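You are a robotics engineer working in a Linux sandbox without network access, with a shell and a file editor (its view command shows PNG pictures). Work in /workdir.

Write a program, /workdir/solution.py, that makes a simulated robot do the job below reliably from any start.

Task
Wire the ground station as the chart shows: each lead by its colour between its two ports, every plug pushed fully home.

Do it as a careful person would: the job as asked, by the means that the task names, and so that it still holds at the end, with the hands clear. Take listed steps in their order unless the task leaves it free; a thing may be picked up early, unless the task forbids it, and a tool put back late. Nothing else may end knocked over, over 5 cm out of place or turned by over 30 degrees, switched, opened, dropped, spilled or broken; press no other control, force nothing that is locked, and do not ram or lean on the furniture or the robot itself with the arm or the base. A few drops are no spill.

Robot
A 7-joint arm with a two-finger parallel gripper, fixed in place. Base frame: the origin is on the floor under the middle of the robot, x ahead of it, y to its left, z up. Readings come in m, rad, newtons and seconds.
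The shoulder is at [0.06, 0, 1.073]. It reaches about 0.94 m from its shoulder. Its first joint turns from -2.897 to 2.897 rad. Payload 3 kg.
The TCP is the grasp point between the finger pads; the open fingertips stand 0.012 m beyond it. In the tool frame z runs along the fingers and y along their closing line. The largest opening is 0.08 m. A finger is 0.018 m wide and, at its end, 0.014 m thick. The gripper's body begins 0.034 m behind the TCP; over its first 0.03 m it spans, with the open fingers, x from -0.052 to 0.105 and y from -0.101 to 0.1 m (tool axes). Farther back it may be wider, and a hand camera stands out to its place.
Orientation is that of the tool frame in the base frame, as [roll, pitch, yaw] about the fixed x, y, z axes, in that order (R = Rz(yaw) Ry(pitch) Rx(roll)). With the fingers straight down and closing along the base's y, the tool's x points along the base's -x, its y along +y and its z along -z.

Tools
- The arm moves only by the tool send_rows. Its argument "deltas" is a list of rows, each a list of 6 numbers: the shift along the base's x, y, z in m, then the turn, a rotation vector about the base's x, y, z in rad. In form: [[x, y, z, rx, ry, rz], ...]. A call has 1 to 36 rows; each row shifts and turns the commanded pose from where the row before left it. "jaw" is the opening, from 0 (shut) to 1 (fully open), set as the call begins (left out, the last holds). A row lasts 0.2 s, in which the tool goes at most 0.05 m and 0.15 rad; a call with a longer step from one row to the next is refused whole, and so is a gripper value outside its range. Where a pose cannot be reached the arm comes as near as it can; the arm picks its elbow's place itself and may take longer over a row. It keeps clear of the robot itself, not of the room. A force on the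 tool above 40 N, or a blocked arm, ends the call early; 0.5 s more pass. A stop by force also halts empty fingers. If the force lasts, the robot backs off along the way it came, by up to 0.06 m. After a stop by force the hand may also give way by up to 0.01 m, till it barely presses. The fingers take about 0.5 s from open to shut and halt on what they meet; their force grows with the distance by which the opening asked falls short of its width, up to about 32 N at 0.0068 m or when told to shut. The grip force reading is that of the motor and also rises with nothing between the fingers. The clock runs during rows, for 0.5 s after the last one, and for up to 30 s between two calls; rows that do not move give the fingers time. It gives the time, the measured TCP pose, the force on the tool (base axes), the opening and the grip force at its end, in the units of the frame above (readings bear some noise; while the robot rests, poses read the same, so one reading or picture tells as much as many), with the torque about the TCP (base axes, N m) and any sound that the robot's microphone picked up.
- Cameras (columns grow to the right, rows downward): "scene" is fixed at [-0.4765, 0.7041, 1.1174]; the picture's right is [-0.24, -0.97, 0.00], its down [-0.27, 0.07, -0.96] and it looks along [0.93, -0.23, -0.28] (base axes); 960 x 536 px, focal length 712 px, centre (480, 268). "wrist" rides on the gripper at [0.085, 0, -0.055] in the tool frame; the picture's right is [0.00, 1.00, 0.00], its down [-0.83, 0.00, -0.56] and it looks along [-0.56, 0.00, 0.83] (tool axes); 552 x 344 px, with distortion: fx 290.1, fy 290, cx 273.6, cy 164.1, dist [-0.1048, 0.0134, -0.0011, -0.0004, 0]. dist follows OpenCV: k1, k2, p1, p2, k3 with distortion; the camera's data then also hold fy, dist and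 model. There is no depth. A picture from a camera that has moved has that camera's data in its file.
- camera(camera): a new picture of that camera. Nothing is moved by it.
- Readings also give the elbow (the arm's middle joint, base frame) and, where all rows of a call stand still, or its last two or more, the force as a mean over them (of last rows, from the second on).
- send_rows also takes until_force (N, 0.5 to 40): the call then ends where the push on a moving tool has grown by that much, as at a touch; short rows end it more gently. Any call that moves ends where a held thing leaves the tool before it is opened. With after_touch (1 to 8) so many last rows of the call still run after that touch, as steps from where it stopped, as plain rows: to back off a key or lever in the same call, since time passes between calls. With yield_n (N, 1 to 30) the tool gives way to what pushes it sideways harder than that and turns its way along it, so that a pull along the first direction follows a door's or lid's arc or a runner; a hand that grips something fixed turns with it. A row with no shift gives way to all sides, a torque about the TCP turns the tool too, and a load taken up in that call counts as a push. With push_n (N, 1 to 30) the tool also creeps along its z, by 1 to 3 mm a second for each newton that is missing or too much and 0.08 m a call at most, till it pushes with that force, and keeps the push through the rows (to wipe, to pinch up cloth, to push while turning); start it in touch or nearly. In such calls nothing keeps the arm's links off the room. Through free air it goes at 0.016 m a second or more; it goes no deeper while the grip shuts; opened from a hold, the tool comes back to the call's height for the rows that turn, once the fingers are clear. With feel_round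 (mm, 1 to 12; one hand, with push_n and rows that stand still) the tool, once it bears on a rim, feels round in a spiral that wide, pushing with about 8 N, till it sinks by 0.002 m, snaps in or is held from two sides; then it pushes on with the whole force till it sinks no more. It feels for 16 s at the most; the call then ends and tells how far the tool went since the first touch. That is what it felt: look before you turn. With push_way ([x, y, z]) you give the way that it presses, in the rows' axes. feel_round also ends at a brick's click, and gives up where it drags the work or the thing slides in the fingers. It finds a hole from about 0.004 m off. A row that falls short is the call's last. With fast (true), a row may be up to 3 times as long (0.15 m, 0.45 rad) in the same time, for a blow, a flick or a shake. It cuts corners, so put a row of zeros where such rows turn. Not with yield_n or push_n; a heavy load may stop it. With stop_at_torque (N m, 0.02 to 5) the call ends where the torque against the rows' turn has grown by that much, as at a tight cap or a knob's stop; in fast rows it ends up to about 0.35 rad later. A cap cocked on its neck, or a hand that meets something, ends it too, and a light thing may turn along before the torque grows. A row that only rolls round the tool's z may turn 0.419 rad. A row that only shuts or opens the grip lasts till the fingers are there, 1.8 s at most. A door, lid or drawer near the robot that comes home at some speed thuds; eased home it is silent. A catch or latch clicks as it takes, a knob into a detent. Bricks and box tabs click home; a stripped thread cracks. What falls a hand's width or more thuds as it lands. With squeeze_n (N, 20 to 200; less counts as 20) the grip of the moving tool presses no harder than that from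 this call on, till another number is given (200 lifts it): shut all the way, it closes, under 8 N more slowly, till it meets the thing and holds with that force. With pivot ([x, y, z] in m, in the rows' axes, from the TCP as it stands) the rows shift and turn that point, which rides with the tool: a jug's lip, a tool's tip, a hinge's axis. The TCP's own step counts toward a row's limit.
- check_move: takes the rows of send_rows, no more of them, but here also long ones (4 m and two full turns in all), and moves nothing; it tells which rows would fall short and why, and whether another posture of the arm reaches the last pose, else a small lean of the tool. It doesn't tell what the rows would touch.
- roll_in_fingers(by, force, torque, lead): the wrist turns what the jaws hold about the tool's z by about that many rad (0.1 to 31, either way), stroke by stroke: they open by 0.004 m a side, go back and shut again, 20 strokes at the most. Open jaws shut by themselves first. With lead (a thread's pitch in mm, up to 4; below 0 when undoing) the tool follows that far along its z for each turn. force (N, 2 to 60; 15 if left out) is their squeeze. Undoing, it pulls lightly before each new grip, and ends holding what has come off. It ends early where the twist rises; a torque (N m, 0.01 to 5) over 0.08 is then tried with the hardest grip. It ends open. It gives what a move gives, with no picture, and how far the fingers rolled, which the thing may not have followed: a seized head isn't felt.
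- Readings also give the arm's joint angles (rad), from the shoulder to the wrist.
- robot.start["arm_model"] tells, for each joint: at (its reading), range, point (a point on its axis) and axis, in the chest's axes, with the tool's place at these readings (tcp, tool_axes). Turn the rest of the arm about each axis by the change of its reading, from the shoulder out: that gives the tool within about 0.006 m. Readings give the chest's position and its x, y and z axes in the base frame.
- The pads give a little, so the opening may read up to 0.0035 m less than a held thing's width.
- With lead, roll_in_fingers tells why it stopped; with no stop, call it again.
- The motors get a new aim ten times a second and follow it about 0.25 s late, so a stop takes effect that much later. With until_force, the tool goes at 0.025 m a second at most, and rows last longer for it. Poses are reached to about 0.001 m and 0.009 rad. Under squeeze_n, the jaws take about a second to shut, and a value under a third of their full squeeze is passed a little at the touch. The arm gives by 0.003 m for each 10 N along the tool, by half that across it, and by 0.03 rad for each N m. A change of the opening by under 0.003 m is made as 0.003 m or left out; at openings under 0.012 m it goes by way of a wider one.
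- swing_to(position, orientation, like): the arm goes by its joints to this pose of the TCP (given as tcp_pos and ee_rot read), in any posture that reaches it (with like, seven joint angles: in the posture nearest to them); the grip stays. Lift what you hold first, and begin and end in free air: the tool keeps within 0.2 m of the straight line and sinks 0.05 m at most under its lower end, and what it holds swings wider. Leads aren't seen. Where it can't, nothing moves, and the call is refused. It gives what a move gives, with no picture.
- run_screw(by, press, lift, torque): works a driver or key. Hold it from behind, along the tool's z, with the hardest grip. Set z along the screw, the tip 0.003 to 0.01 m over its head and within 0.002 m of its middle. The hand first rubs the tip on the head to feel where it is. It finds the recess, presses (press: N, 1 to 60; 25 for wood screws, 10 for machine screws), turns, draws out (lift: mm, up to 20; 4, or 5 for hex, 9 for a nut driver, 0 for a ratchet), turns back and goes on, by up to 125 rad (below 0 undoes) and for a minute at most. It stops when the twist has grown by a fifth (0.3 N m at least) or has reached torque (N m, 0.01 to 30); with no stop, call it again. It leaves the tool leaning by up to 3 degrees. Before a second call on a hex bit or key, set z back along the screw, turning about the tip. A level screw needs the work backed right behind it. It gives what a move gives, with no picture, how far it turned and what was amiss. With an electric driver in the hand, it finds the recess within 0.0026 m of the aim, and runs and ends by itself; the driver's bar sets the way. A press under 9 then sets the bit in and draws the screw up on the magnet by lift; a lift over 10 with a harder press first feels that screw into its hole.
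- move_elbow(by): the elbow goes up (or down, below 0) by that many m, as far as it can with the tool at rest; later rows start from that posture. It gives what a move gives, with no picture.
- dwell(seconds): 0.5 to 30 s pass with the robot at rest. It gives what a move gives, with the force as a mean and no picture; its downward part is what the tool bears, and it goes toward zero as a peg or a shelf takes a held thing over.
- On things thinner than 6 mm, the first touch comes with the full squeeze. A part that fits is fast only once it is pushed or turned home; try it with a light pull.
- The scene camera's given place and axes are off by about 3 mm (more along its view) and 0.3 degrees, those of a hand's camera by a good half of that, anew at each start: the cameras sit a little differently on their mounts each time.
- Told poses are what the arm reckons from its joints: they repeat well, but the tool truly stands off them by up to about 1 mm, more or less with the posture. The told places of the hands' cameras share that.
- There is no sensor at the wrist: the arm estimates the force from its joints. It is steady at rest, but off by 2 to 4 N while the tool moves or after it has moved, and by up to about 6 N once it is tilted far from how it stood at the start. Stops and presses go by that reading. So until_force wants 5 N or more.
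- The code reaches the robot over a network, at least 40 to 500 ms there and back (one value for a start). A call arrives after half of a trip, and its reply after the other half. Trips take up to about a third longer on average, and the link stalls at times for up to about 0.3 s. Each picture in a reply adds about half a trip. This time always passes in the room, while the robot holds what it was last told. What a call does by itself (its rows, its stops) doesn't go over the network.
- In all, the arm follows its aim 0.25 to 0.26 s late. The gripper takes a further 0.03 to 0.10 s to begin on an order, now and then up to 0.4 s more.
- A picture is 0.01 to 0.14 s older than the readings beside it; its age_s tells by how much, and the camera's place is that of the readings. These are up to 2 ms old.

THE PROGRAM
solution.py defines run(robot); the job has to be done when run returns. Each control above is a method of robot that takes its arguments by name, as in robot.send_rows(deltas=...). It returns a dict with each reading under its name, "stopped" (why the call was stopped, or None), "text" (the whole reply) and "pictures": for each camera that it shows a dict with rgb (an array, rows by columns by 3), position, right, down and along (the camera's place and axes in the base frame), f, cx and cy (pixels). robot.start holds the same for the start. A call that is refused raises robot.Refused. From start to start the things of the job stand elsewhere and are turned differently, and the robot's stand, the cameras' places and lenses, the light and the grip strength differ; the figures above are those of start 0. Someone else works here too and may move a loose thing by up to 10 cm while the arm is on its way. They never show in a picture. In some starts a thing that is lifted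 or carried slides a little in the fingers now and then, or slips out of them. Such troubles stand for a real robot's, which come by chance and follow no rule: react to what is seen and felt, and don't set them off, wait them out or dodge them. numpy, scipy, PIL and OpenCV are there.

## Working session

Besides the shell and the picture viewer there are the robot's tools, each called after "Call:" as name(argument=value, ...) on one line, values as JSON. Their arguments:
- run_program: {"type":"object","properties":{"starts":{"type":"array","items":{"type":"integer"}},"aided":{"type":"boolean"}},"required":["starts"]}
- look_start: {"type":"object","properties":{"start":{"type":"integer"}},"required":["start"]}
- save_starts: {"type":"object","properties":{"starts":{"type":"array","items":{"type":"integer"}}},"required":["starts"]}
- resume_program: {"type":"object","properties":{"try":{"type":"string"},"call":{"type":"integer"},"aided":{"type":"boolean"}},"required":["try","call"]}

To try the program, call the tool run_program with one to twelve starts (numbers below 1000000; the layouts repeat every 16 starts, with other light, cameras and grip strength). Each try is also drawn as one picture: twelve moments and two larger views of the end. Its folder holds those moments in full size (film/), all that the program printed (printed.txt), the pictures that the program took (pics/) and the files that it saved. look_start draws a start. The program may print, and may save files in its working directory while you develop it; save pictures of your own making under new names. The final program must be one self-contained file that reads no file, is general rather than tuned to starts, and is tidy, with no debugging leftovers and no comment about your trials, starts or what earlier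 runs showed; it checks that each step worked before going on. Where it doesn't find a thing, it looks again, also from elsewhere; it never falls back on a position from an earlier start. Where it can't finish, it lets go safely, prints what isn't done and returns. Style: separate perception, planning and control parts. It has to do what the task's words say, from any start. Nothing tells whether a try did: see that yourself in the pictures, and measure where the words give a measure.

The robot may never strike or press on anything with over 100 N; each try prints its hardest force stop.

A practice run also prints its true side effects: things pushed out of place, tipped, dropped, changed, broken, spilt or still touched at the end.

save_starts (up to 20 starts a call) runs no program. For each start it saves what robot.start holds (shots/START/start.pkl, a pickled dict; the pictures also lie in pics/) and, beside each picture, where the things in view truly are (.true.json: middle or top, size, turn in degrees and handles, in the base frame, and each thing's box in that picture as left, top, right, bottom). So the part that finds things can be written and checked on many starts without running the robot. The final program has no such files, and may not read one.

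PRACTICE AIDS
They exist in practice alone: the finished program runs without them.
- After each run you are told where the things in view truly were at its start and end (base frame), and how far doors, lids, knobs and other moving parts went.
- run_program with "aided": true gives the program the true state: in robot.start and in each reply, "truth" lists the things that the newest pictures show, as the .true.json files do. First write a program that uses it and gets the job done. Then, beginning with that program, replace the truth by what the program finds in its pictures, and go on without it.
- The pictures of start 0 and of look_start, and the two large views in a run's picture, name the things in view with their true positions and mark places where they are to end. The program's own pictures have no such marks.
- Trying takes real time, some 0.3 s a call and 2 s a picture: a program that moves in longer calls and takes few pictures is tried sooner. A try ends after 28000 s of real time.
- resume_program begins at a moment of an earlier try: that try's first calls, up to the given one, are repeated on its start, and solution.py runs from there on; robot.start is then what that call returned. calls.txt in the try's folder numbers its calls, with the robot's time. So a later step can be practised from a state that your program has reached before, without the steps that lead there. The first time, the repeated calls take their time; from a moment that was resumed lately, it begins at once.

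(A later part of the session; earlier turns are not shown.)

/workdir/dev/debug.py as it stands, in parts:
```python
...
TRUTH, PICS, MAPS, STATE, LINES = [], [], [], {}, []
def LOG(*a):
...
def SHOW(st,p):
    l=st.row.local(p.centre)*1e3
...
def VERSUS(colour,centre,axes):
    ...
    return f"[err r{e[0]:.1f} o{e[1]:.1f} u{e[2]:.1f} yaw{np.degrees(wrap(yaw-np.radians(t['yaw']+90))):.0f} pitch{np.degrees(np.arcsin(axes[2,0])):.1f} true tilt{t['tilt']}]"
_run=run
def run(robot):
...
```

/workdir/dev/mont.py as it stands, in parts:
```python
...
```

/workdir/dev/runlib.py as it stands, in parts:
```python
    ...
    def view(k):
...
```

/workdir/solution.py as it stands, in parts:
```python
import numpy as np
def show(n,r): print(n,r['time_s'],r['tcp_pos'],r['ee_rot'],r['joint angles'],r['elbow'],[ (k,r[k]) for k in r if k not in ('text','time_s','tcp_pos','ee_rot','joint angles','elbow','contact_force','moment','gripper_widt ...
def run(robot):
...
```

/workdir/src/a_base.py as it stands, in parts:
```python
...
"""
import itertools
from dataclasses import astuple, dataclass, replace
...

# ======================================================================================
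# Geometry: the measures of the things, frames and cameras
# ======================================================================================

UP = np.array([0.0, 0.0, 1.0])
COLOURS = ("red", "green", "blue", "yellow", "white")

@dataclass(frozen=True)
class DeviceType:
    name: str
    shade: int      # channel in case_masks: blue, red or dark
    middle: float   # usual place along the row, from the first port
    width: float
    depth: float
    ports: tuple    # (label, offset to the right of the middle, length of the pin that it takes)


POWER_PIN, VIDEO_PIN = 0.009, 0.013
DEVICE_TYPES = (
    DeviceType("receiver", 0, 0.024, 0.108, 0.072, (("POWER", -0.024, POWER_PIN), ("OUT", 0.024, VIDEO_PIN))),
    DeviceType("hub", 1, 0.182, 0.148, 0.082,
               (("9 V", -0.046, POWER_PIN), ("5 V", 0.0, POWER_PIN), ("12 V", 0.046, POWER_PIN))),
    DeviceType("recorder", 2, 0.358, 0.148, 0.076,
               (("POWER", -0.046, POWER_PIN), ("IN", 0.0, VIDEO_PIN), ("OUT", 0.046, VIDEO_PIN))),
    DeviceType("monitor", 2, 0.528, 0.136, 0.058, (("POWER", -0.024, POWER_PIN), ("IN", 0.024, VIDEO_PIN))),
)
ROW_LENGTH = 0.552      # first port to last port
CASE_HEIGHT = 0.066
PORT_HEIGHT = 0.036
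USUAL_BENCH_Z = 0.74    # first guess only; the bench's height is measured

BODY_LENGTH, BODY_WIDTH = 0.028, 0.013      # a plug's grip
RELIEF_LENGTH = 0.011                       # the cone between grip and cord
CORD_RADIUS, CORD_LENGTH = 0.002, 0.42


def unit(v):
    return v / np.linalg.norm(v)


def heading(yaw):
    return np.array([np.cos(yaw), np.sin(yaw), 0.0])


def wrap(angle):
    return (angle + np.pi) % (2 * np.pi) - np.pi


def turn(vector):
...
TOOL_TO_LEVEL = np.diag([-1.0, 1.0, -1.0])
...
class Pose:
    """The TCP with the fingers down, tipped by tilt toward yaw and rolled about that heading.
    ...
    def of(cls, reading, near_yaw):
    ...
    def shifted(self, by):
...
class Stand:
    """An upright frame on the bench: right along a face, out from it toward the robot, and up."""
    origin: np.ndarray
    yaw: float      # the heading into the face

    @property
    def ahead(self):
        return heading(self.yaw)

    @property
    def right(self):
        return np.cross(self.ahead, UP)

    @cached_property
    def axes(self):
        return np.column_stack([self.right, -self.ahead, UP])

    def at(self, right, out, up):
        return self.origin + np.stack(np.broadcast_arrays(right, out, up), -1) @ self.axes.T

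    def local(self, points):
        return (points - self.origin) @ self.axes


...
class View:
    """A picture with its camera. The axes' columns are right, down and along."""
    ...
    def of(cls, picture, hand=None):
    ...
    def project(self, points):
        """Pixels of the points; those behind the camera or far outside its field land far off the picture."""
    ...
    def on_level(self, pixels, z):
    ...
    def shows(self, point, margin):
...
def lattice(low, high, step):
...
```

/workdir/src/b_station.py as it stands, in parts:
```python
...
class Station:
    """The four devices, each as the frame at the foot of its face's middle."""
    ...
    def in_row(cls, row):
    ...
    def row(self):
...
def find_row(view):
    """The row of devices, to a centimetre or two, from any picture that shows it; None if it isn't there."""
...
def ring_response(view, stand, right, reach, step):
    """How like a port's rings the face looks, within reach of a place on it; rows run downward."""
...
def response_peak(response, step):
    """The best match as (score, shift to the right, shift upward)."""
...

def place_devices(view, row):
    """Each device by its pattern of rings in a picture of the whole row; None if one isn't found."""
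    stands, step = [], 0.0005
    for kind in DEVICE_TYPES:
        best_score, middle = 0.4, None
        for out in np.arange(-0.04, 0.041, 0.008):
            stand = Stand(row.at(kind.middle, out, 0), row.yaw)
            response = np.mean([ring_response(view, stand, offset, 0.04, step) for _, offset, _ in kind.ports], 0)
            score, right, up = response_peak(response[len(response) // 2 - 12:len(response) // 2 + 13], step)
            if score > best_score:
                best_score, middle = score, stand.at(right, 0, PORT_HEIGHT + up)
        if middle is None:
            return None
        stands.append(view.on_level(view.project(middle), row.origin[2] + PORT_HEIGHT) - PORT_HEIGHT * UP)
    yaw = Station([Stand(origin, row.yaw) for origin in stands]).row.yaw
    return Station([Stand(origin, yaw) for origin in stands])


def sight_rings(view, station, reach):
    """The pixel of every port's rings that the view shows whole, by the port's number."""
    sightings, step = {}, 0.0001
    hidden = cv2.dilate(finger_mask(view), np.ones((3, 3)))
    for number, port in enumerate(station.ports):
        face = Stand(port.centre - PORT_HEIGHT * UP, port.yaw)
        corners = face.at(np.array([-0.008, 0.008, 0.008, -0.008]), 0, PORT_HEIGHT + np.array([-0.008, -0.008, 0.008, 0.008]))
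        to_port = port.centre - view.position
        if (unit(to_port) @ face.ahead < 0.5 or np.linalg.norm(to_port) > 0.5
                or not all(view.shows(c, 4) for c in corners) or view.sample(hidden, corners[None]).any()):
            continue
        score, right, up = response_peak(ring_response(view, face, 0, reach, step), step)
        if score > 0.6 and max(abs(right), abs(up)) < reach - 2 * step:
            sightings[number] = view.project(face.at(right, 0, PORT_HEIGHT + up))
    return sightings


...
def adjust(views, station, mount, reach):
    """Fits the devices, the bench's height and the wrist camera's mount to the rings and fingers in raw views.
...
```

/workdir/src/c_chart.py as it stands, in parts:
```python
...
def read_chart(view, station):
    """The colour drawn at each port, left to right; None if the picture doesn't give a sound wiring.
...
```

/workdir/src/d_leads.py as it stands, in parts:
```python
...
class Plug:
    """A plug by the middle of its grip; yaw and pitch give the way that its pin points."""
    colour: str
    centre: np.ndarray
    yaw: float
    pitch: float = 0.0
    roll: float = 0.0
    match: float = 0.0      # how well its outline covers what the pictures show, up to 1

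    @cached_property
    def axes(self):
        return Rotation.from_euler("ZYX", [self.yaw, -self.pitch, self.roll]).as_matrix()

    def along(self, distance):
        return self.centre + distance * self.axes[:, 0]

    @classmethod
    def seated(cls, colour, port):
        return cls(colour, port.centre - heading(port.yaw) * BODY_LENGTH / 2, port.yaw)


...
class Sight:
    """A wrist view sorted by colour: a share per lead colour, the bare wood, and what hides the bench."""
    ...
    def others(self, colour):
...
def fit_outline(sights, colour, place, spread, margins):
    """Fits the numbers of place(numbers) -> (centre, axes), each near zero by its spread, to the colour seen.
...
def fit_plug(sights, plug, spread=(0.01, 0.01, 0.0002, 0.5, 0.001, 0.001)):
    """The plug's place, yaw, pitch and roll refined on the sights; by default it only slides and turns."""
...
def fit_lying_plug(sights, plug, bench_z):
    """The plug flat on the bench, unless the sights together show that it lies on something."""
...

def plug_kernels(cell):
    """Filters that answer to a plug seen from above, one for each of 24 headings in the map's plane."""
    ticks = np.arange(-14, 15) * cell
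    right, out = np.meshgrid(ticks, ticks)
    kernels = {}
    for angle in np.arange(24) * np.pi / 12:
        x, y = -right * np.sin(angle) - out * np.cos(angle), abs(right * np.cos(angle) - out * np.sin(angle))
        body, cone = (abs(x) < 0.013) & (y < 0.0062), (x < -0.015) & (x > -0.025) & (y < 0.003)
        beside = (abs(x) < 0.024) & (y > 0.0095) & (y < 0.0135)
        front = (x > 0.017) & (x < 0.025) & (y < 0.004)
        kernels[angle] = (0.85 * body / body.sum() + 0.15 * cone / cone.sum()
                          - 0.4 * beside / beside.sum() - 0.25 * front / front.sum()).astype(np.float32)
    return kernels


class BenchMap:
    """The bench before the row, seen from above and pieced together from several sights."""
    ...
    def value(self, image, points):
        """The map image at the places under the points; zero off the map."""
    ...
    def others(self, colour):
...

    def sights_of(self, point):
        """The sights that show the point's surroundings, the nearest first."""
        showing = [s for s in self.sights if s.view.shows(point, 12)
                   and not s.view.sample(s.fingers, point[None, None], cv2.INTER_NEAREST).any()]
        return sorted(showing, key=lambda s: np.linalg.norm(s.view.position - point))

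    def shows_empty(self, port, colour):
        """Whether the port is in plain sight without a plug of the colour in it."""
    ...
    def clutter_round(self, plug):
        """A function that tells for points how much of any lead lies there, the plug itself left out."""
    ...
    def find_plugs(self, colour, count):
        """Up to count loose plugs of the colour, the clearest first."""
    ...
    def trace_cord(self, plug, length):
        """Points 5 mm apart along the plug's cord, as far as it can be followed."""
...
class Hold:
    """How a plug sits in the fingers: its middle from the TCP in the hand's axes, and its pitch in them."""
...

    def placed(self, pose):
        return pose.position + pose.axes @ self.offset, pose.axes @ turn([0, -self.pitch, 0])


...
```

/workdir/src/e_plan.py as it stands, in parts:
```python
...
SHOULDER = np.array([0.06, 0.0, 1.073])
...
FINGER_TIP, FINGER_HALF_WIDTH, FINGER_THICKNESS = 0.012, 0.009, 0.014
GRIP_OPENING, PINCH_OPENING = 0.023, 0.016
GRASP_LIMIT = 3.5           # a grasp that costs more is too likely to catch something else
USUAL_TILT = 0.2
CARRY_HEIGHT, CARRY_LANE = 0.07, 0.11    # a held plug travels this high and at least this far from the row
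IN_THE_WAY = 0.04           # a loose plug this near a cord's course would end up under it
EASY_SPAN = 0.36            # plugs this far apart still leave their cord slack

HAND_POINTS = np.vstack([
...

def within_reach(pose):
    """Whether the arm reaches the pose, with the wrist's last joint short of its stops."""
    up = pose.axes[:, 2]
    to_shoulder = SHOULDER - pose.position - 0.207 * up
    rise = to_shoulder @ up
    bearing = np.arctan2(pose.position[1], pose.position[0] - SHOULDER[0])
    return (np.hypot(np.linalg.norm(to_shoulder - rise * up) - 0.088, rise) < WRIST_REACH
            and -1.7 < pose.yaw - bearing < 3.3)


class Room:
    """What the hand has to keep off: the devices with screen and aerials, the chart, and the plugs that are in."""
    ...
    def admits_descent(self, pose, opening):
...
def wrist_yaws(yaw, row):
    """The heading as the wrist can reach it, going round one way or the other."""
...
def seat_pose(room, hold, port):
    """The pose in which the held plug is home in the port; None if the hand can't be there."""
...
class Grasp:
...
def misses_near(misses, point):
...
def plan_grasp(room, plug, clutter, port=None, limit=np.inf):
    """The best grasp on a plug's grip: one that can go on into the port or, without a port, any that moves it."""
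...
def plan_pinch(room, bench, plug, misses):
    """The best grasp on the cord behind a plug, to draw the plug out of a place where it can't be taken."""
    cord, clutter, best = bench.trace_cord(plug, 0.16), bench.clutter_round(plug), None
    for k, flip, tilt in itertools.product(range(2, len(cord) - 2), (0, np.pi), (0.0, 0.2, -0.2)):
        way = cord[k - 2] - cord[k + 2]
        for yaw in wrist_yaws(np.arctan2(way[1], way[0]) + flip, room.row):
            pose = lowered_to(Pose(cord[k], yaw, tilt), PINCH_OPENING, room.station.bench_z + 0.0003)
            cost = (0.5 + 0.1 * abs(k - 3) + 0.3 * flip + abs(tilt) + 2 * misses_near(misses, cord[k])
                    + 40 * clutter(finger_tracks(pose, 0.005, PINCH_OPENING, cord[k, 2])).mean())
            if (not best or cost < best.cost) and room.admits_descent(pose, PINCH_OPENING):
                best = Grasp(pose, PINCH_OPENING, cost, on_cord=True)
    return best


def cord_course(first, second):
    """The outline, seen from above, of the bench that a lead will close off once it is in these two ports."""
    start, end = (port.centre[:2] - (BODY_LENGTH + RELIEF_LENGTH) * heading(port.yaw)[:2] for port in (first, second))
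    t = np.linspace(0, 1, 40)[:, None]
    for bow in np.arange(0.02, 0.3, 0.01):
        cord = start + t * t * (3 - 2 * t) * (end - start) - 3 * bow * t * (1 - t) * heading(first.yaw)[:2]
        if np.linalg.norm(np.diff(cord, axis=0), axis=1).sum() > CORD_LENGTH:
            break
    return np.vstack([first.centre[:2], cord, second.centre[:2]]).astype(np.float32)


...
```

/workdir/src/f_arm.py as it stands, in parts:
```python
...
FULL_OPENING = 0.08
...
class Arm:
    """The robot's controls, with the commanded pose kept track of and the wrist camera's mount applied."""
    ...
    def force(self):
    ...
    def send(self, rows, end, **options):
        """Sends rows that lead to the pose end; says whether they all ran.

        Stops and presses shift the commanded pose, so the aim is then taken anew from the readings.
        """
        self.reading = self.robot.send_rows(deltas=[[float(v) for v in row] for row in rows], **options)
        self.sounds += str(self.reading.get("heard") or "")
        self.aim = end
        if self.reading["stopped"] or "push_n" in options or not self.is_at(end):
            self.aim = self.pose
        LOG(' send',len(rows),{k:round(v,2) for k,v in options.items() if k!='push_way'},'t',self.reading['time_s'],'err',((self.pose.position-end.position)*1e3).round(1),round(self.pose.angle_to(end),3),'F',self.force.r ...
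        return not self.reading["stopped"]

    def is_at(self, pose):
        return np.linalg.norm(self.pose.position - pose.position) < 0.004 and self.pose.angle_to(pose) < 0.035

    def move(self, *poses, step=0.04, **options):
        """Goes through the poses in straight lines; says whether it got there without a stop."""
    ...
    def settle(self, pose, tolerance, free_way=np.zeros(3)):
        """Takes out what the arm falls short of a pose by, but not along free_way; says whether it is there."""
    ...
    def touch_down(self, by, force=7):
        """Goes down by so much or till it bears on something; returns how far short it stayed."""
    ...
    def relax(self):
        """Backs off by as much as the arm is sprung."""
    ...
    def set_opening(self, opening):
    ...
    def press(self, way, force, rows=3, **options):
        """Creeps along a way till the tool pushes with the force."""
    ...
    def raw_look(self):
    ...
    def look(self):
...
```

```bash
cd /workdir; python3 - <<'E'
p='src/b_station.py'; s=open(p).read()
old=s[s.index('def place_devices'):s.index('def sight_rings')]
new='''def place_devices(view, row):
    """The devices by their patterns of rings in a picture of the whole row; a faint one goes by the others."""
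    shifts, step = {}, 0.0005
    for kind in DEVICE_TYPES:
        best_score = 0.42
        for out in np.arange(-0.02, 0.021, 0.008):
            stand = Stand(row.at(kind.middle, out, 0), row.yaw)
            response = np.mean([ring_response(view, stand, offset, 0.02, step) for _, offset, _ in kind.ports], 0)
            score, right, up = response_peak(response[len(response) // 2 - 12:len(response) // 2 + 13], step)
            if score > best_score:
                middle = view.on_level(view.project(stand.at(right, 0, PORT_HEIGHT + up)), row.origin[2] + PORT_HEIGHT)
                best_score, shifts[kind.middle] = score, middle - row.at(kind.middle, 0, PORT_HEIGHT)
    if len(shifts) < 2:
        return Station.in_row(row)
    slope, base = np.polyfit(list(shifts), list(shifts.values()), 1)
    origins = [row.at(k.middle, 0, 0) + shifts.get(k.middle, base + slope * k.middle) for k in DEVICE_TYPES]
    yaw = Station([Stand(origin, row.yaw) for origin in origins]).row.yaw
    return Station([Stand(origin, yaw) for origin in origins])


'''
s=s.replace(old,new)
open(p,'w').write(s)
E
cd dev; cat > t13.py <<'E'
from load import *
from PIL import Image
import time
for run in sorted(glob.glob('../runs/010_*')):
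    def pic(n):
        j=json.load(open(f'{run}/pics/{n}.json')); j['rgb']=np.array(Image.open(f'{run}/pics/{n}.png').convert('RGB')); return View.of(j)
    v=pic('002_wrist'); row=find_row(v); t=time.time()
    st=place_devices(v,row); print(run,round(time.time()-t,2),[ (row.local(s.origin)[:2]*1e3).round().tolist() for s in st.stands],np.degrees(st.row.yaw).round(1))
    sc=[]
    for kind, stand in zip(DEVICE_TYPES, st.stands):
        response = np.mean([ring_response(v, stand, offset, 0.005, 0.0005) for _, offset, _ in kind.ports], 0); sc.append(round(float(response.max()),2))
    d=pickle.load(open(f'{run}/state.pkl','rb'))
    print('   ',sc,[((a.origin-b[0])*1e3).round()[:2].tolist() for a,b in zip(st.stands,d.get('stands',[]))])
E
python3 t13.py
```

```text
../runs/010_start0 0.06 [[27.0, -4.0], [182.0, -1.0], [356.0, 1.0], [523.0, 4.0]] 45.0
    [0.59, 0.71, 0.64, 0.76] [[-1.0, -7.0], [-3.0, -5.0], [-4.0, -3.0], [-6.0, -1.0]]
../runs/010_start1 0.05 [[24.0, 5.0], [182.0, 3.0], [359.0, 0.0], [530.0, -3.0]] 44.9
    [0.44, 0.6, 0.51, 0.62] [[4.0, -0.0], [5.0, -1.0], [5.0, -2.0], [6.0, -2.0]]
../runs/010_start11 0.06 [[26.0, 3.0], [184.0, 1.0], [360.0, -0.0], [530.0, -2.0]] 44.6
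    [0.6, 0.77, 0.7, 0.79] [[-0.0, -3.0], [-1.0, -3.0], [-2.0, -4.0], [-3.0, -4.0]]
../runs/010_start14 0.07 [[25.0, 1.0], [184.0, -1.0], [359.0, -2.0], [529.0, -4.0]] 44.5
    [0.54, 0.73, 0.64, 0.73] []
../runs/010_start3 0.05 [[22.0, -5.0], [180.0, -2.0], [356.0, 1.0], [526.0, 3.0]] 45.2
    [0.61, 0.79, 0.7, 0.8] [[-2.0, -1.0], [-2.0, -1.0], [-2.0, -1.0], [-1.0, -0.0]]
../runs/010_start5 0.05 [[23.0, -3.0], [182.0, 0.0], [359.0, 3.0], [529.0, 6.0]] 44.9
    [0.47, 0.67, 0.59, 0.71] []
../runs/010_start6 0.07 [[22.0, -5.0], [182.0, -2.0], [360.0, 2.0], [531.0, 6.0]] 44.8
    [0.55, 0.71, 0.61, 0.75] [[-2.0, 1.0], [-1.0, -1.0], [0.0, -3.0], [1.0, -4.0]]
../runs/010_start9 0.06 [[25.0, -3.0], [183.0, -1.0], [359.0, 2.0], [530.0, 5.0]] 45.0
    [0.44, 0.62, 0.51, 0.62] [[0.0, -4.0], [0.0, -3.0], [0.0, -3.0], [1.0, -4.0]]
```

```bash
cd /workdir; mkdir -p old; cp -r src old/src_010; python3 - <<'E'
p='src/e_plan.py'; s=open(p).read()
s=s[:s.index('def cord_course')]
s=s.replace('''IN_THE_WAY = 0.04           # a loose plug this near a cord's course would end up under it
EASY_SPAN = 0.36            # plugs this far apart still leave their cord slack
''','''CORD_TRAIL = 0.04           # the cord leaves a held plug this far behind the TCP
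TAUT_SPAN = 0.38            # from there to the lead's other plug, when that begins to be drawn along
REST_AREA = ((-0.25, 0.10, 0), (ROW_LENGTH + 0.02, 0.23, 0))     # where plugs may be laid, in the row's frame
IN_THE_WAY = 0.04           # a loose plug this near a lead's ports, along the row, would end up under its cord
BERTH = 0.055               # the width of bench that a plug set aside takes
''')
s=s.replace('''    cord, clutter, best = bench.trace_cord(plug, 0.16), bench.clutter_round(plug), None
''','''    cord, clutter, best = bench.trace_cord(plug, 0.2), bench.clutter_round(plug), None
''')
s=s.replace('''            if (not best or cost < best.cost) and room.admits_descent(pose, PINCH_OPENING):''','''            if cost < (best.cost if best else 2 * GRASP_LIMIT) and room.admits_descent(pose, PINCH_OPENING):''')
s+='''@dataclass(frozen=True)
class Step:
    """Take the plug over the places in via to the port of this number or, with no port, lay it in the berth.

    The berth is a stretch along the row.
    """
    plug: Plug
    mate: Plug
    grasp: Grasp
    port: int = None
    via: tuple = ()
    berth: tuple = (-np.inf, np.inf)


def plan_rest(room, bench, step, pose):
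    """Where to lay down a plug that was taken at the pose: on bare bench, in its berth, facing the row."""
    row, plug = room.row, step.plug
    foot = np.append(plug.centre[:2], room.station.bench_z)
    places = lattice(*REST_AREA, 0.01)
    spots = row.at(*places.T)
    costs = (30 * bench.value(cv2.blur(bench.occupied(plug.colour, 0.4), (29, 33)), spots)
             + 4 * np.linalg.norm(spots - foot, axis=1) + 6 * abs(places[:, 1] - 0.17)
             + 50 * abs(places[:, 0] - places[:, 0].clip(*step.berth)))
    if step.mate and step.mate.seat:
        costs += 50 * np.maximum(np.linalg.norm(spots - step.mate.centre, axis=1) + CORD_TRAIL - TAUT_SPAN, 0)
    for spot in spots[costs.argsort()[:400]]:
        if not within_reach(Pose(spot + 0.05 * UP + 0.02 * row.ahead, row.yaw, USUAL_TILT)):
            continue
        for off in (0, 0.5, -0.5, 1, -1):
            for yaw in wrist_yaws(pose.yaw + row.yaw + off - plug.yaw, row):
                rest = replace(pose, position=spot + turn((yaw - pose.yaw) * UP) @ (pose.position - foot), yaw=yaw)
                if room.admits_descent(rest, GRIP_OPENING):
                    return rest
    return pose


def strides(points):
    return np.linalg.norm(np.diff(points, axis=0), axis=1)


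def polyline(corners):
    return np.vstack([np.linspace(a, b, int(length / 0.004) + 2)
                      for a, b, length in zip(corners, corners[1:], strides(corners))])


def dragged(point, path):
    """The track of a loose plug whose cord is drawn along the path."""
    track = [point]
    for puller in path:
        way = puller - track[-1]
        track.append(track[-1] + way * max(1 - TAUT_SPAN / np.linalg.norm(way), 0))
    return np.array(track)


def plan_route(row, bench, plug, mate, port, other_port):
    """The best way to carry a plug to a port, as (cost, places to pass over).

    It goes round the leads that its own touches, as it might wind round them. It draws the mate over bare bench
    only, and leaves that on the side where its port is, so that the cord gets no twist.
    """
    start, goal, other = row.local(np.array([plug.centre, port.centre, other_port.centre]))[:, 0]
    occupied = bench.occupied(plug.colour, 0)
    near, around = cv2.blur(occupied, (7, 7)), cv2.blur(occupied, (29, 33))
    touched = cv2.blur(bench.touching(plug.colour), (3, 3))
    ends = np.minimum(goal + np.sign(goal - start) * np.array([0, 0.06, 0.12]), REST_AREA[1][0] + 0.04)
    choices = []
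    for via in [()] + [(row.at(start, lane, 0), row.at(end, lane, 0)) for lane in (0.16, 0.2, 0.24) for end in ends]:
        if not all(within_reach(Pose(place + CARRY_HEIGHT * UP, row.yaw, 0.0)) for place in via):
            continue
        path = polyline([plug.centre, *via, row.at(goal, CARRY_LANE, 0), port.centre]) - CORD_TRAIL * row.ahead
        cost = strides(path) @ (0.5 + 200 * bench.value(touched, path[1:]))
        if mate and mate.seat:
            cost += 50 * max(np.linalg.norm(path[len(path) // 4:] - mate.centre, axis=1).max() - TAUT_SPAN, 0)
        elif mate:
            track = dragged(mate.centre, path)
            (before, _, _), (after, out, _) = row.local(track[[0, -1]])
            crossings = int((start < before) != (goal < after)) + int((goal < after) != (goal < other))
            cost += 1.5 * abs(after - other) + crossings ** 2 + 200 * strides(track) @ bench.value(near, track[1:])
            if strides(track).sum() > 0.01:
                cost += 30 * bench.value(around, track[-1]) + 20 * max(CARRY_LANE - out, 0)
        choices.append((cost, via))
    return min(choices, key=lambda choice: choice[0])


class Planner:
    """Chooses the steps.

    A lead lifted from under another one hooks it, and hooks add up to knots. So the leads are wired one at a time,
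    and those that a finished cord would come to lie on are set aside beforehand.
    """

    def __init__(self, station, wiring):
        self.station, self.wiring = station, wiring
        self.pairs = {colour: [n for n, c in enumerate(wiring) if c == colour] for colour in COLOURS}
        self.seated = set()     # the numbers of the ports that have their plug
        self.handled = []       # the colour of each plug that has been moved, in turn
        self.misses = []        # places where a grasp came to nothing

    @property
    def room(self):
        return Room(self.station, self.seated)

    def free_ports(self, colour):
        return [n for n in self.pairs[colour] if n not in self.seated]

    def along_row(self, thing):
        return self.station.row.local(thing.centre)[0]

    def stretch(self, colours, plugs=()):
        """The part of the row that these leads' ports and these plugs take up."""
        places = [self.along_row(t) for t in [self.station.ports[n] for c in colours for n in self.pairs[c]] + [*plugs]]
        return min(places), max(places)

    def mate_of(self, plug, loose):
        mates = [Plug.seated(plug.colour, self.station.ports[n]) for n in self.pairs[plug.colour] if n in self.seated]
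        return next(iter(mates + [p for p in loose if p.colour == plug.colour and p is not plug]), None)

    def grasp_limit(self, plug):
        return GRASP_LIMIT - 2 * misses_near(self.misses, plug.centre) - 4 * max(0.75 - plug.match, 0)

    def any_grasp(self, bench, plug):
        """The best grasp to move the plug by: on its grip or on its cord."""
        by_grip = plan_grasp(self.room, plug, bench.clutter_round(plug), limit=self.grasp_limit(plug))
        if by_grip and by_grip.cost < 1.5:
            return by_grip
        return min(filter(None, (by_grip, plan_pinch(self.room, bench, plug, self.misses))),
                   key=lambda grasp: grasp.cost, default=None)

    def berths(self, loose, leads):
        """The plugs that lie where earlier leads will run, each with its berth; those that go farthest come first."""
        berths, filled = [], {-1: 0, 1: 0}
        for k in range(len(leads) - 1, 0, -1):
            left, right = self.stretch(leads[:k])
            plugs = [p for p in loose if p.colour == leads[k]]
            rightward = right + IN_THE_WAY + 2 * BERTH < REST_AREA[1][0] and all(
                self.along_row(p) > (left + right) / 2 for p in plugs)
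            side, end = (1, right) if rightward else (-1, left)
            for plug in sorted(plugs, key=lambda p: side * self.along_row(p)):
                margin = IN_THE_WAY + BERTH * filled[side]
                if side * (self.along_row(plug) - end) < margin - 0.012 * filled[side]:
                    berths.append((plug, tuple(sorted((end + side * (margin + 0.02), side * np.inf)))))
                    filled[side] += 1
        return berths[::-1]

    def clearing_step(self, bench, loose, leads):
        for plug, berth in self.berths(loose, leads):
            grasp = self.handled.count(plug.colour) < 4 and self.any_grasp(bench, plug)
            if grasp and grasp.cost < GRASP_LIMIT + 1:
                return Step(plug, self.mate_of(plug, loose), grasp, berth=berth)
        return None

    def wiring_step(self, bench, loose, colour):
        """Takes a plug of the lead to a port, or first to a place where it can be taken properly."""
        ports, choices = self.station.ports, []
        for plug in (p for p in loose if p.colour == colour):
            mate, helping = self.mate_of(plug, loose), None
            for number in self.free_ports(colour):
                cost, via = plan_route(self.station.row, bench, plug, mate, ports[number],
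                                       ports[sum(self.pairs[colour]) - number])
                grasp = plan_grasp(self.room, plug, bench.clutter_round(plug), ports[number], self.grasp_limit(plug))
                if grasp:
                    choices.append((cost + grasp.cost, Step(plug, mate, grasp, number, via)))
                    continue
                helping = helping or self.any_grasp(bench, plug)
                if helping:
                    choices.append((cost + GRASP_LIMIT + helping.cost, Step(plug, mate, helping)))
        return min(choices, key=lambda choice: choice[0])[1] if choices else None

    def open_leads(self):
        return sorted((c for c in COLOURS if self.free_ports(c)), key=lambda c: sum(self.pairs[c]))

    def next_step(self, bench, loose, patient):
        """The next step; while patient, only one for the lead whose turn it is."""
        def rank(colour):
            own = [p for p in loose if p.colour == colour]
            others = np.array([self.along_row(p) for p in loose if p.colour != colour])
            buried, passed = (((left - IN_THE_WAY / 2 < others) & (others < right + IN_THE_WAY / 2)).sum()
                              for left, right in (self.stretch([colour]), self.stretch([colour], own)))
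            return len(self.free_ports(colour)), buried, passed

        leads = self.open_leads()
        step = all(len(self.free_ports(c)) == 2 for c in leads) and self.clearing_step(bench, loose, leads)
        for colour in sorted(leads, key=rank)[:1 if patient else None]:
            step = step or self.wiring_step(bench, loose, colour)
        return step
'''
open(p,'w').write(s)

p='src/d_leads.py'; s=open(p).read()
s=s.replace('''    match: float = 0.0      # how well its outline covers what the pictures show, up to 1

    @cached_property
    def axes(self):
        return Rotation.from_euler("ZYX"''','''    match: float = 0.0      # how well its outline covers what the pictures show, up to 1
    seat: Port = None

    @cached_property
    def axes(self):
        return Rotation.from_euler("ZYX"''')
s=s.replace('''BODY_LENGTH / 2, port.yaw)''','''BODY_LENGTH / 2, port.yaw, seat=port)''')
s=s.replace('''    def sights_of(self, point):''','''    def occupied(self, colour, own_weight):
        """Where there is no bare bench, the colour's own lead counting only by its weight."""
        own = cv2.dilate(self.shares[colour], np.ones((3, 3))) > 0.5
        return np.maximum(np.where(own, own_weight, ~self.wood), self.others(colour)).astype(np.float32)

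    def touching(self, colour):
        """The leads that the colour's lead lies on, under or against."""
        own = cv2.dilate(self.shares[colour], np.ones((5, 5))) > 0.7
        return np.max([share * (c != colour and (share[own] > 0.7).sum() > 2) for c, share in self.shares.items()], 0)

    def sights_of(self, point):''')
s=s.replace('''def plug_kernels(cell):''','''def stand_out(sight, plug):
    """How far a plug in a port stands out from home, and how well that agrees with the sight."""
    numbers, match = fit_outline([sight], plug.colour, lambda v: (plug.along(-v[0]) + plug.axes[:, 1] * v[1], plug.axes),
                                 np.array([0.004, 0.0005]), (0.008, 0.003))
    return numbers[0], match


def plug_kernels(cell):''')
i=s.index('    def placed(self, pose):')
s=s[:i].rstrip()+'\n'
s=s.replace('''    pitch: float
    match: float = 0.0

    @classmethod
    def taken''','''    pitch: float

    @classmethod
    def taken''')
open(p,'w').write(s)

p='src/f_arm.py'; s=open(p).read()
s=s[:s.index('\n\n# ======================================================================================\n# Control: the job')] if '# Control: the job' in s else s
s=s.replace('''        self.aim = end
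        if self.reading["stopped"] or "push_n" in options or not self.is_at(end):
            self.aim = self.pose
''','''        self.aim = end
        cut_short = bool(self.reading["stopped"]) or "out of reach" in self.reading["text"]
        if cut_short or "push_n" in options or not self.is_at(end):
            self.aim = self.pose
''')
s=s.replace('''(self.reading['stopped'] or '')[:150])  #DBG
        return not self.reading["stopped"]''','''(self.reading['stopped'] or '')[:150],'q',np.round(self.reading['joint angles'],1),self.reading.get('out of reach, approached as far as the arm can') and 'SHORT '+self.reading.get('out of reach, approached as far as the arm can') or '')  #DBG
        return not cut_short''')
s=s.replace('''    def is_at(self, pose):''','''    @property
    def elbow_astray(self):
        return abs(self.reading["joint angles"][2]) > 1.0

    def swing(self, pose):
        """Goes to the pose by the joints, into the posture with the elbow upright."""
        bearing = bearing_of(pose.position)
        angles = Rotation.from_matrix(pose.axes @ TOOL_TO_LEVEL).as_euler("xyz")
        self.reading = self.robot.swing_to(position=pose.position.tolist(), orientation=angles.tolist(),
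                                           like=[bearing, -0.3, 0.0, 2.4, 0.0, 1.1, bearing - pose.yaw])
        self.aim = Pose.of(self.reading, pose.yaw)
        LOG('NOTE swing',np.round(self.reading['joint angles'],1),self.reading['stopped'])  #DBG

    def is_at(self, pose):''')
open(p,'w').write(s)

p='src/e_plan.py'; s=open(p).read()
s=s.replace('''def within_reach(pose):''','''def bearing_of(point):
    return float(np.arctan2(point[1], point[0] - SHOULDER[0]))


def within_reach(pose):''')
s=s.replace('''    bearing = np.arctan2(pose.position[1], pose.position[0] - SHOULDER[0])
''','').replace("-1.7 < pose.yaw - bearing < 3.3","-1.7 < pose.yaw - bearing_of(pose.position) < 3.3")
open(p,'w').write(s)
E
cat > src/g_job.py <<'E'


# ======================================================================================
# Control: the job
# ======================================================================================

class GiveUp(Exception):
    """The job can't go on; the text says why."""


# Places for the hand: right, out and up from the first port's foot; turn from the row's heading; tilt.
CLEAR_PLACE = (ROW_LENGTH / 2, 0.22, 0.35, 0.0, -0.1)
ROW_VIEWS = ((0.276, 0.2, 0.25, 0.0, 0.35), (0.276, 0.16, 0.3, 0.0, 0.2), (0.25, 0.24, 0.32, 0.0, 0.3))
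CALIBRATION_VIEWS = (
    (0.10, 0.12, 0.13, 0.6, 0.5), (0.024, 0.08, 0.09, 0.0, 0.2), (0.12, 0.08, 0.16, -0.5, -0.1),
    (0.182, 0.08, 0.09, 0.0, 0.2), (0.358, 0.08, 0.09, 0.0, 0.2), (0.43, 0.08, 0.16, 0.6, -0.1),
    (0.528, 0.08, 0.09, 0.0, 0.2), (0.42, 0.12, 0.13, -0.45, 0.5))
CHART_VIEWS = ((0.24, 0.07, 0.42, 0.0, 0.55), (0.2, 0.05, 0.38, 0.0, 0.6), (0.28, 0.12, 0.45, 0.0, 0.55),
               (0.24, 0.09, 0.33, 0.0, 0.7))
SURVEY_VIEWS = ((-0.07, 0.19, 0.22, 0.0, -0.3), (0.21, 0.18, 0.22, 0.0, -0.3), (0.49, 0.18, 0.22, 0.0, -0.3))
SEARCH_VIEWS = ((-0.2, 0.27, 0.24, 0.3, -0.3), (-0.05, 0.14, 0.2, 0.0, -0.35), (0.1, 0.27, 0.24, 0.0, -0.4),
                (0.15, 0.09, 0.18, 0.0, -0.4), (0.33, 0.09, 0.18, 0.0, -0.4), (0.38, 0.27, 0.24, 0.0, -0.4),
                (0.56, 0.14, 0.22, 0.0, -0.35))
TRAVEL_TILT = -0.15
SNAG_FORCE = 7
LEAST_CORD, LEAST_GRIP = 0.0015, 0.0105     # openings that show a cord and a plug in the fingers
MOST_STEPS = 36


def row_pose(row, right, out, up, yaw, tilt):
    return Pose(row.at(right, out, up), row.yaw + yaw, tilt)


class Job:
    def __init__(self, robot):
        self.arm = Arm(robot)
        self.row = None
        self.station = None
        self.planner = None

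    @property
    def room(self):
        return self.planner.room

    def sight(self):
        return Sight(self.arm.look(), self.station)

    def height_of(self, pose):
        return pose.position[2] - self.row.origin[2]

    def at_height(self, pose, height):
        return pose.shifted((height - self.height_of(pose)) * UP)

    def go_over(self, pose, height=0.16, jaw=1):
        """Takes the empty hand to a pose at no less than the height; a posture that bars the way is mended."""
        arm = self.arm
        for attempt in range(2):
            raised = [self.at_height(p, height) for p in (arm.aim, pose) if self.height_of(p) < height]
            if self.height_of(arm.aim) < height:
                arm.move(raised.pop(0))
            if attempt or arm.elbow_astray:
                arm.move(row_pose(self.row, *CLEAR_PLACE))
                arm.swing(row_pose(self.row, *CLEAR_PLACE))
            if arm.move(*raised, pose, step=0.05, jaw=jaw):
                return True
        return False

    def go_to_view(self, place, height=0.16):
        return self.go_over(row_pose(self.row, *place), height)

    # ----- looking

    def sight_row(self):
        """The row of devices, roughly: from the fixed camera, or else from the hand's as the arm turns about."""
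        arm = self.arm
        row = find_row(View.of(arm.robot.start["pictures"]["scene"]))
        for bearing in (0.0, 0.7, 1.4, -0.7, -1.4):
            if row:
                break
            arm.move(Pose(SHOULDER + 0.4 * heading(bearing), bearing, 0.3), jaw=1)
            row = find_row(arm.look())
        if not row:
            raise GiveUp("the devices were not found")
        return row

    def measure_station(self):
        arm, self.row = self.arm, self.sight_row()
        for place in ROW_VIEWS:
            self.go_to_view(place)
            views = [arm.raw_look()]
            row = find_row(views[0])
            if not row:
                continue
            station = place_devices(views[0], row)
            self.row = station.row
            for close_place in CALIBRATION_VIEWS:
                self.go_to_view(close_place, 0.08)
                views.append(arm.raw_look())
            for reach in (0.012, 0.003):
                station, arm.mount, counts = adjust(views, station, arm.mount, reach)
            LOG('station',(arm.mount*1e3).round(1),round(station.bench_z,4),counts); STATE.update(mount=arm.mount,stands=[(s.origin,s.yaw) for s in station.stands])  #DBG
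            if min(counts) >= 2:
                self.station, self.row = station, station.row
                return
        raise GiveUp("the ports could not be measured")

    def read_wiring(self):
        for place in CHART_VIEWS:
            self.go_to_view(place)
            wiring = read_chart(self.arm.look(), self.station)
            LOG('chart',wiring)  #DBG
            if wiring:
                self.planner = Planner(self.station, wiring)
                return
        raise GiveUp("the chart could not be read")

    def survey(self, places):
        """The bench from these places, and the loose plugs on it; ports seen empty count as free again."""
        planner, sights = self.planner, []
        for place in places[::-1] if self.row.local(self.arm.aim.position)[0] > ROW_LENGTH / 2 else places:
            if within_reach(row_pose(self.row, *place)):
                self.go_to_view(place)
                sights.append(self.sight())
        bench = BenchMap(sights, self.station)
        emptied = {n for n in planner.seated if bench.shows_empty(self.station.ports[n], planner.wiring[n])}
        planner.seated -= emptied
        loose = [plug for colour in COLOURS for plug in bench.find_plugs(colour, len(planner.free_ports(colour)))]
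        LOG('== map',len(MAPS),10-len(planner.seated),' '.join(p.colour[0]+SHOW(self.station,p) for p in loose)); MAPS.append(bench); emptied and LOG('NOTE emptied',emptied)  #DBG
        return bench, loose

    def look_closer(self, bench, step):
        """Goes over the step's plug and plans its grasp anew; None if the plug isn't as it seemed."""
        if not self.go_over(step.grasp.pose.shifted(0.07 * UP), jaw=0.6):
            return None
        if step.grasp.on_cord:
            return step
        sight = self.sight()
        plug = fit_lying_plug([sight] + bench.sights_of(step.plug.centre)[:2], step.plug, self.station.bench_z)
        plug = fit_plug([sight], plug)
        LOG(' closer',SHOW(self.station,plug),((plug.centre-step.plug.centre)*1e3).round(1),VERSUS(plug.colour,plug.centre,plug.axes))  #DBG
        if plug.match < 0.55:
            return None
        port = None if step.port is None else self.station.ports[step.port]
        grasp = plan_grasp(self.room, plug, bench.clutter_round(plug), port, GRASP_LIMIT + 1)
        return grasp and replace(step, plug=plug, grasp=grasp)

    def inspect_seats(self):
        """How far each plug that stands out of its port does so, by the port's number."""
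        ports, proud = self.station.ports, {}
        for stand, kind in zip(self.station.stands, DEVICE_TYPES):
            self.go_to_view((kind.middle, 0.045, 0.13, 0.0, -0.35))
            sight = self.sight()
            for number in self.planner.seated:
                if abs(stand.local(ports[number].centre)[0]) < kind.width / 2:
                    by, match = stand_out(sight, Plug.seated(self.planner.wiring[number], ports[number]))
                    LOG('insp',f'{number}:{by*1e3:.1f}/{match*100:.0f}')  #DBG
                    if by > 0.002:
                        proud[number] = by
        return proud

    # ----- handling a plug

    def take(self, grasp):
        """Shuts the fingers at the grasp; says whether they hold what they should. If not they are open again."""
        arm, above = self.arm, grasp.pose.shifted(0.035 * UP)
        LOG(' grasp',round(grasp.cost,2),'cord' if grasp.on_cord else '',np.round([grasp.pose.yaw-self.station.row.yaw,grasp.pose.tilt,grasp.pose.roll],2),round(self.height_of(grasp.pose),4))  #DBG
        if not (arm.move(above, step=0.012, jaw=grasp.opening / FULL_OPENING) and arm.settle(above, 0.001)):
            return False
        if arm.touch_down(0.035) > 0.005:
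            return False
        arm.set_opening(0)
        least, most = (LEAST_CORD, 0.0055) if grasp.on_cord else (LEAST_GRIP, 0.017 if grasp.cost < 1 else 0.0142)
        if least < arm.opening < most:
            return True
        arm.set_opening(max(grasp.opening, arm.opening + 0.006))
        return False

    def carry(self, *poses):
        """Moves with something in the fingers; stops short and says so if its cord catches or it slips out."""
        arm, free, width = self.arm, self.arm.force, self.arm.opening
        for pose in poses:
            for attempt in itertools.count():
                arrived = arm.move(pose, until_force=SNAG_FORCE)
                if arm.opening < width / 2:
                    return False
                if arrived:
                    break
                if np.linalg.norm(arm.force - free) > SNAG_FORCE - 1.5 or attempt == 4:
                    return False
        return True

    def way_out(self, pose):
        """Poses that lead from the pose up into the lane in which plugs are carried."""
        outward = -max(CARRY_LANE - self.row.local(pose.position)[1], 0) * self.row.ahead
        return pose.shifted(0.012 * UP), self.at_height(pose, CARRY_HEIGHT).shifted(outward)

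    def put_down(self, rest, mate):
        """Lays what is held at the rest pose, drawing it backward at the last so that it lies straight.

        Next to a loose mate it is first raised, which gathers the cord in from where it trails.
        """
        arm = self.arm
        LOG('NOTE rest',(self.station.row.local(rest.position)[:2]*1e3).round())  #DBG
        over = self.at_height(rest, CARRY_HEIGHT).shifted(0.02 * self.row.ahead)
        slack = 0 if not mate or mate.seat else TAUT_SPAN - 0.1 - np.linalg.norm(mate.centre - rest.position)
        gather = [self.at_height(over, slack), over] if slack > 2 * CARRY_HEIGHT else []
        if not self.carry(over, *gather, rest.shifted(0.012 * UP)):
            self.carry(self.at_height(arm.aim, self.height_of(rest) + 0.012))
        arm.touch_down(0.011)
        arm.set_opening(GRIP_OPENING)

    def bring_before(self, home, port, via):
        """Carries the plug over the places in via till its pin stands just before the port."""
        arm, ahead = self.arm, heading(port.yaw)
        lane = [Pose(np.append(place[:2], self.station.bench_z + CARRY_HEIGHT), home.yaw, TRAVEL_TILT)
                for place in (*via, home.position - 0.1 * ahead)]
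        ready = home.shifted(-(port.pin + 0.005) * ahead)
        return (self.carry(*self.way_out(arm.aim), *lane, ready.shifted(0.012 * UP - 0.02 * ahead), ready)
                and arm.settle(ready, 0.0004, ahead))

    def push_home(self, home, port):
        """Pushes the held plug into the port; says whether it snapped home there."""
        arm, ahead = self.arm, heading(port.yaw)

        def gap():
            LOG('  at',(Stand(home.position,port.yaw).local(arm.pose.position)*1e3).round(1),(arm.force@Stand(home.position,port.yaw).axes).round(1),np.round(arm.reading.get('mean force',0),1))  #DBG
            return (home.position - arm.pose.position) @ ahead

        def snapped():
            return arm.sounds.rfind("snap") > arm.sounds.rfind("pop")

        arm.sounds = ""
        arm.move(arm.aim.shifted((gap() + 0.001) * ahead), until_force=7)
        gap()  #DBG
        arm.press(ahead, 20, rows=8)
        if gap() > port.pin - 0.003 and not snapped():
            arm.relax()
            arm.press(ahead, 20, feel_round=4)
        for _ in range(2):
            if gap() < port.pin - 0.002 and not snapped():
                arm.relax()
                arm.move(home.shifted(0.5 * (arm.pose.position - home.position) - 0.5 * gap() * ahead))
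                arm.press(ahead, 30, rows=10)
        gap()  #DBG
        arm.relax()
        LOG(' done',snapped(),arm.sounds,round(gap(),4))  #DBG
        return snapped() and gap() < 0.008

    def let_go_in(self, port):
        self.arm.set_opening(GRIP_OPENING)
        self.arm.move(self.arm.aim.shifted(0.04 * UP - 0.01 * heading(port.yaw)), step=0.02)

    def plug_in(self, step, taken_at):
        """Puts the held plug in the step's port and lets go; if it won't go in, it is kept and drawn back."""
        arm, port = self.arm, self.station.ports[step.port]
        home = seat_pose(self.room, Hold.taken(step.plug, taken_at), port)
        LOG(' hold',HOLD(Hold.taken(step.plug, taken_at),arm.pose),[(self.row.local(v)[:2]*1e3).round().tolist() for v in step.via])  #DBG
        if home and self.bring_before(home, port, step.via):
            if self.push_home(home, port):
                self.planner.seated.add(step.port)
                self.let_go_in(port)
                return True
            arm.move(home.shifted(-(port.pin + 0.008) * heading(port.yaw)))
        LOG(' REFUSED',arm.opening)  #DBG
        self.carry(*self.way_out(arm.aim)[1:])
        return False

    def carry_out(self, bench, planned):
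        """Does one step. Whatever comes of it, the hand is empty afterward."""
        arm = self.arm
        step = self.look_closer(bench, planned)
        if not (step and self.take(step.grasp)):
            self.planner.misses.append(planned.grasp.pose.position)
            LOG(' MISS')  #DBG
            return
        taken_at = arm.pose
        self.planner.handled.append(step.plug.colour)
        if step.port is None:
            drawn = taken_at.shifted((0.008 * UP - 0.04 * heading(step.plug.yaw)) * step.grasp.on_cord)
            self.carry(drawn, *self.way_out(drawn))
        elif self.plug_in(step, taken_at):
            return
        if arm.opening > LEAST_CORD:
            self.put_down(plan_rest(self.room, bench, step, taken_at), step.mate)
        else:
            arm.set_opening(GRIP_OPENING)

    def press_again(self, number, standing_out):
        """Takes a plug that stands out of its port where it is, and pushes it home."""
        port = self.station.ports[number]
        hold = Hold(self.planner.wiring[number], np.array([0.0, 0.0, -0.006]), -USUAL_TILT)
        home = seat_pose(Room(self.station, self.planner.seated - {number}), hold, port)
        if home:
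            pose = home.shifted(-standing_out * heading(port.yaw))
            if self.go_over(pose.shifted(0.06 * UP), jaw=0.4) and self.take(Grasp(pose, GRIP_OPENING, 0.0)):
                self.push_home(home, port)
                self.let_go_in(port)

    # ----- the whole job

    def wire(self):
        planner, doubts = self.planner, 0
        for _ in range(MOST_STEPS):
            bench, loose = self.survey(SEARCH_VIEWS if doubts % 2 else SURVEY_VIEWS)
            if not planner.open_leads():
                proud = self.inspect_seats()
                if not proud:
                    return
                for number, by in proud.items():
                    self.press_again(number, by)
                continue
            step = planner.next_step(bench, loose, patient=doubts == 0)
            if step:
                LOG(' choices',[(step.plug.colour,int(1e3*self.station.row.local(step.plug.centre)[0]),step.port,0,round(float(step.grasp.cost),1))])  #DBG
                self.carry_out(bench, step)
                doubts = 0
            elif doubts < 3:
                doubts += 1
                planner.misses = planner.misses if doubts < 2 else []
            else:
                raise GiveUp("no plug that is still loose can be taken")
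        raise GiveUp("too many steps came to nothing")

    def withdraw(self):
        """Lets go of anything still held, low over the bench, and takes the hand clear."""
        arm = self.arm
        if self.row:
            if arm.reading["grasp_force"] > 5 and LEAST_CORD < arm.opening < GRIP_OPENING - 0.003:
                arm.touch_down(self.height_of(arm.aim) - FINGER_TIP - 0.003)
                arm.set_opening(GRIP_OPENING)
            self.go_to_view(CLEAR_PLACE)

    def undone(self):
        if not self.planner:
            return "no lead is plugged in"
        return "; ".join(f"no {colour} plug in {port.name}" for number, (colour, port) in enumerate(
            zip(self.planner.wiring, self.station.ports)) if number not in self.planner.seated) or "a plug stands out"


def run(robot):
    job = Job(robot)
    STATE['job'] = job  #DBG
    try:
        job.measure_station()
        job.read_wiring()
        job.wire()
        print("All five leads are wired as the chart shows.")
    except (GiveUp, robot.Refused) as trouble:
        print(f"Not finished, as {trouble}: {job.undone()}.")
    with contextlib.suppress(robot.Refused):
        job.withdraw()
E
sed -i 's/^import itertools/import contextlib\nimport itertools/' src/a_base.py
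python3 - <<'E'
p='/workdir/dev/debug.py'; s=open(p).read()
s=s.replace("_run=run","def HOLD(h,pose):\n    return f'{(h.offset*1e3).round(1)} {np.degrees(h.pitch):.0f}'\n_run=run")
open(p,'w').write(s)
E
tail -5 src/f_arm.py; cat dev/t10.py; ./build.sh dev ""
```

```text
        return View.of(reply["pictures"]["wrist"], (self.pose, self.opening))

    def look(self):
        return self.raw_look().corrected(self.mount)

from runlib import *
import time,builtins
builtins.LOG=print
W=['green', 'yellow', 'green', 'blue', 'red', 'blue', 'yellow', 'white', 'red', 'white']
for run in ('009_start0','009_start1'):
    st,view,d=loadrun(run); L=open(f'/workdir/runs/{run}/log.txt').read().split('\n'); pics=[]
    for l in L:
        if l.startswith('  pic'): pics.append(int(l.split()[1]))
        if l.startswith('== map') and int(l.split()[2]) in (0,7,12,17):
            bench=BenchMap([Sight(view(k),st) for k in pics[-3:]],st)
            print(l.split()[2],[int(bench.shows_empty(p,c)) for p,c in zip(st.ports,W)],[round(float(bench.sights_of(p.centre)[0].view.sample(np.max(list(bench.sights_of(p.centre)[0].shares.values()),0),Stand(p.centre,p.yaw).at(*lattice((-0.004,0,-0.004),(0.004,0,0.004),0.001).T)[None]).mean()),2) for p in st.ports])
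            if l.split()[2]=='0':
                t=time.time(); P=Planner(st,W); loose=[p for c in COLOURS for p in bench.find_plugs(c,2)]
                s=P.next_step(bench,loose); r=plan_rest(P.room,bench,s,s.grasp.pose)
                print(s.plug.colour,st.row.local(s.plug.centre),s.margin,st.row.local(r.position),time.time()-t)
```

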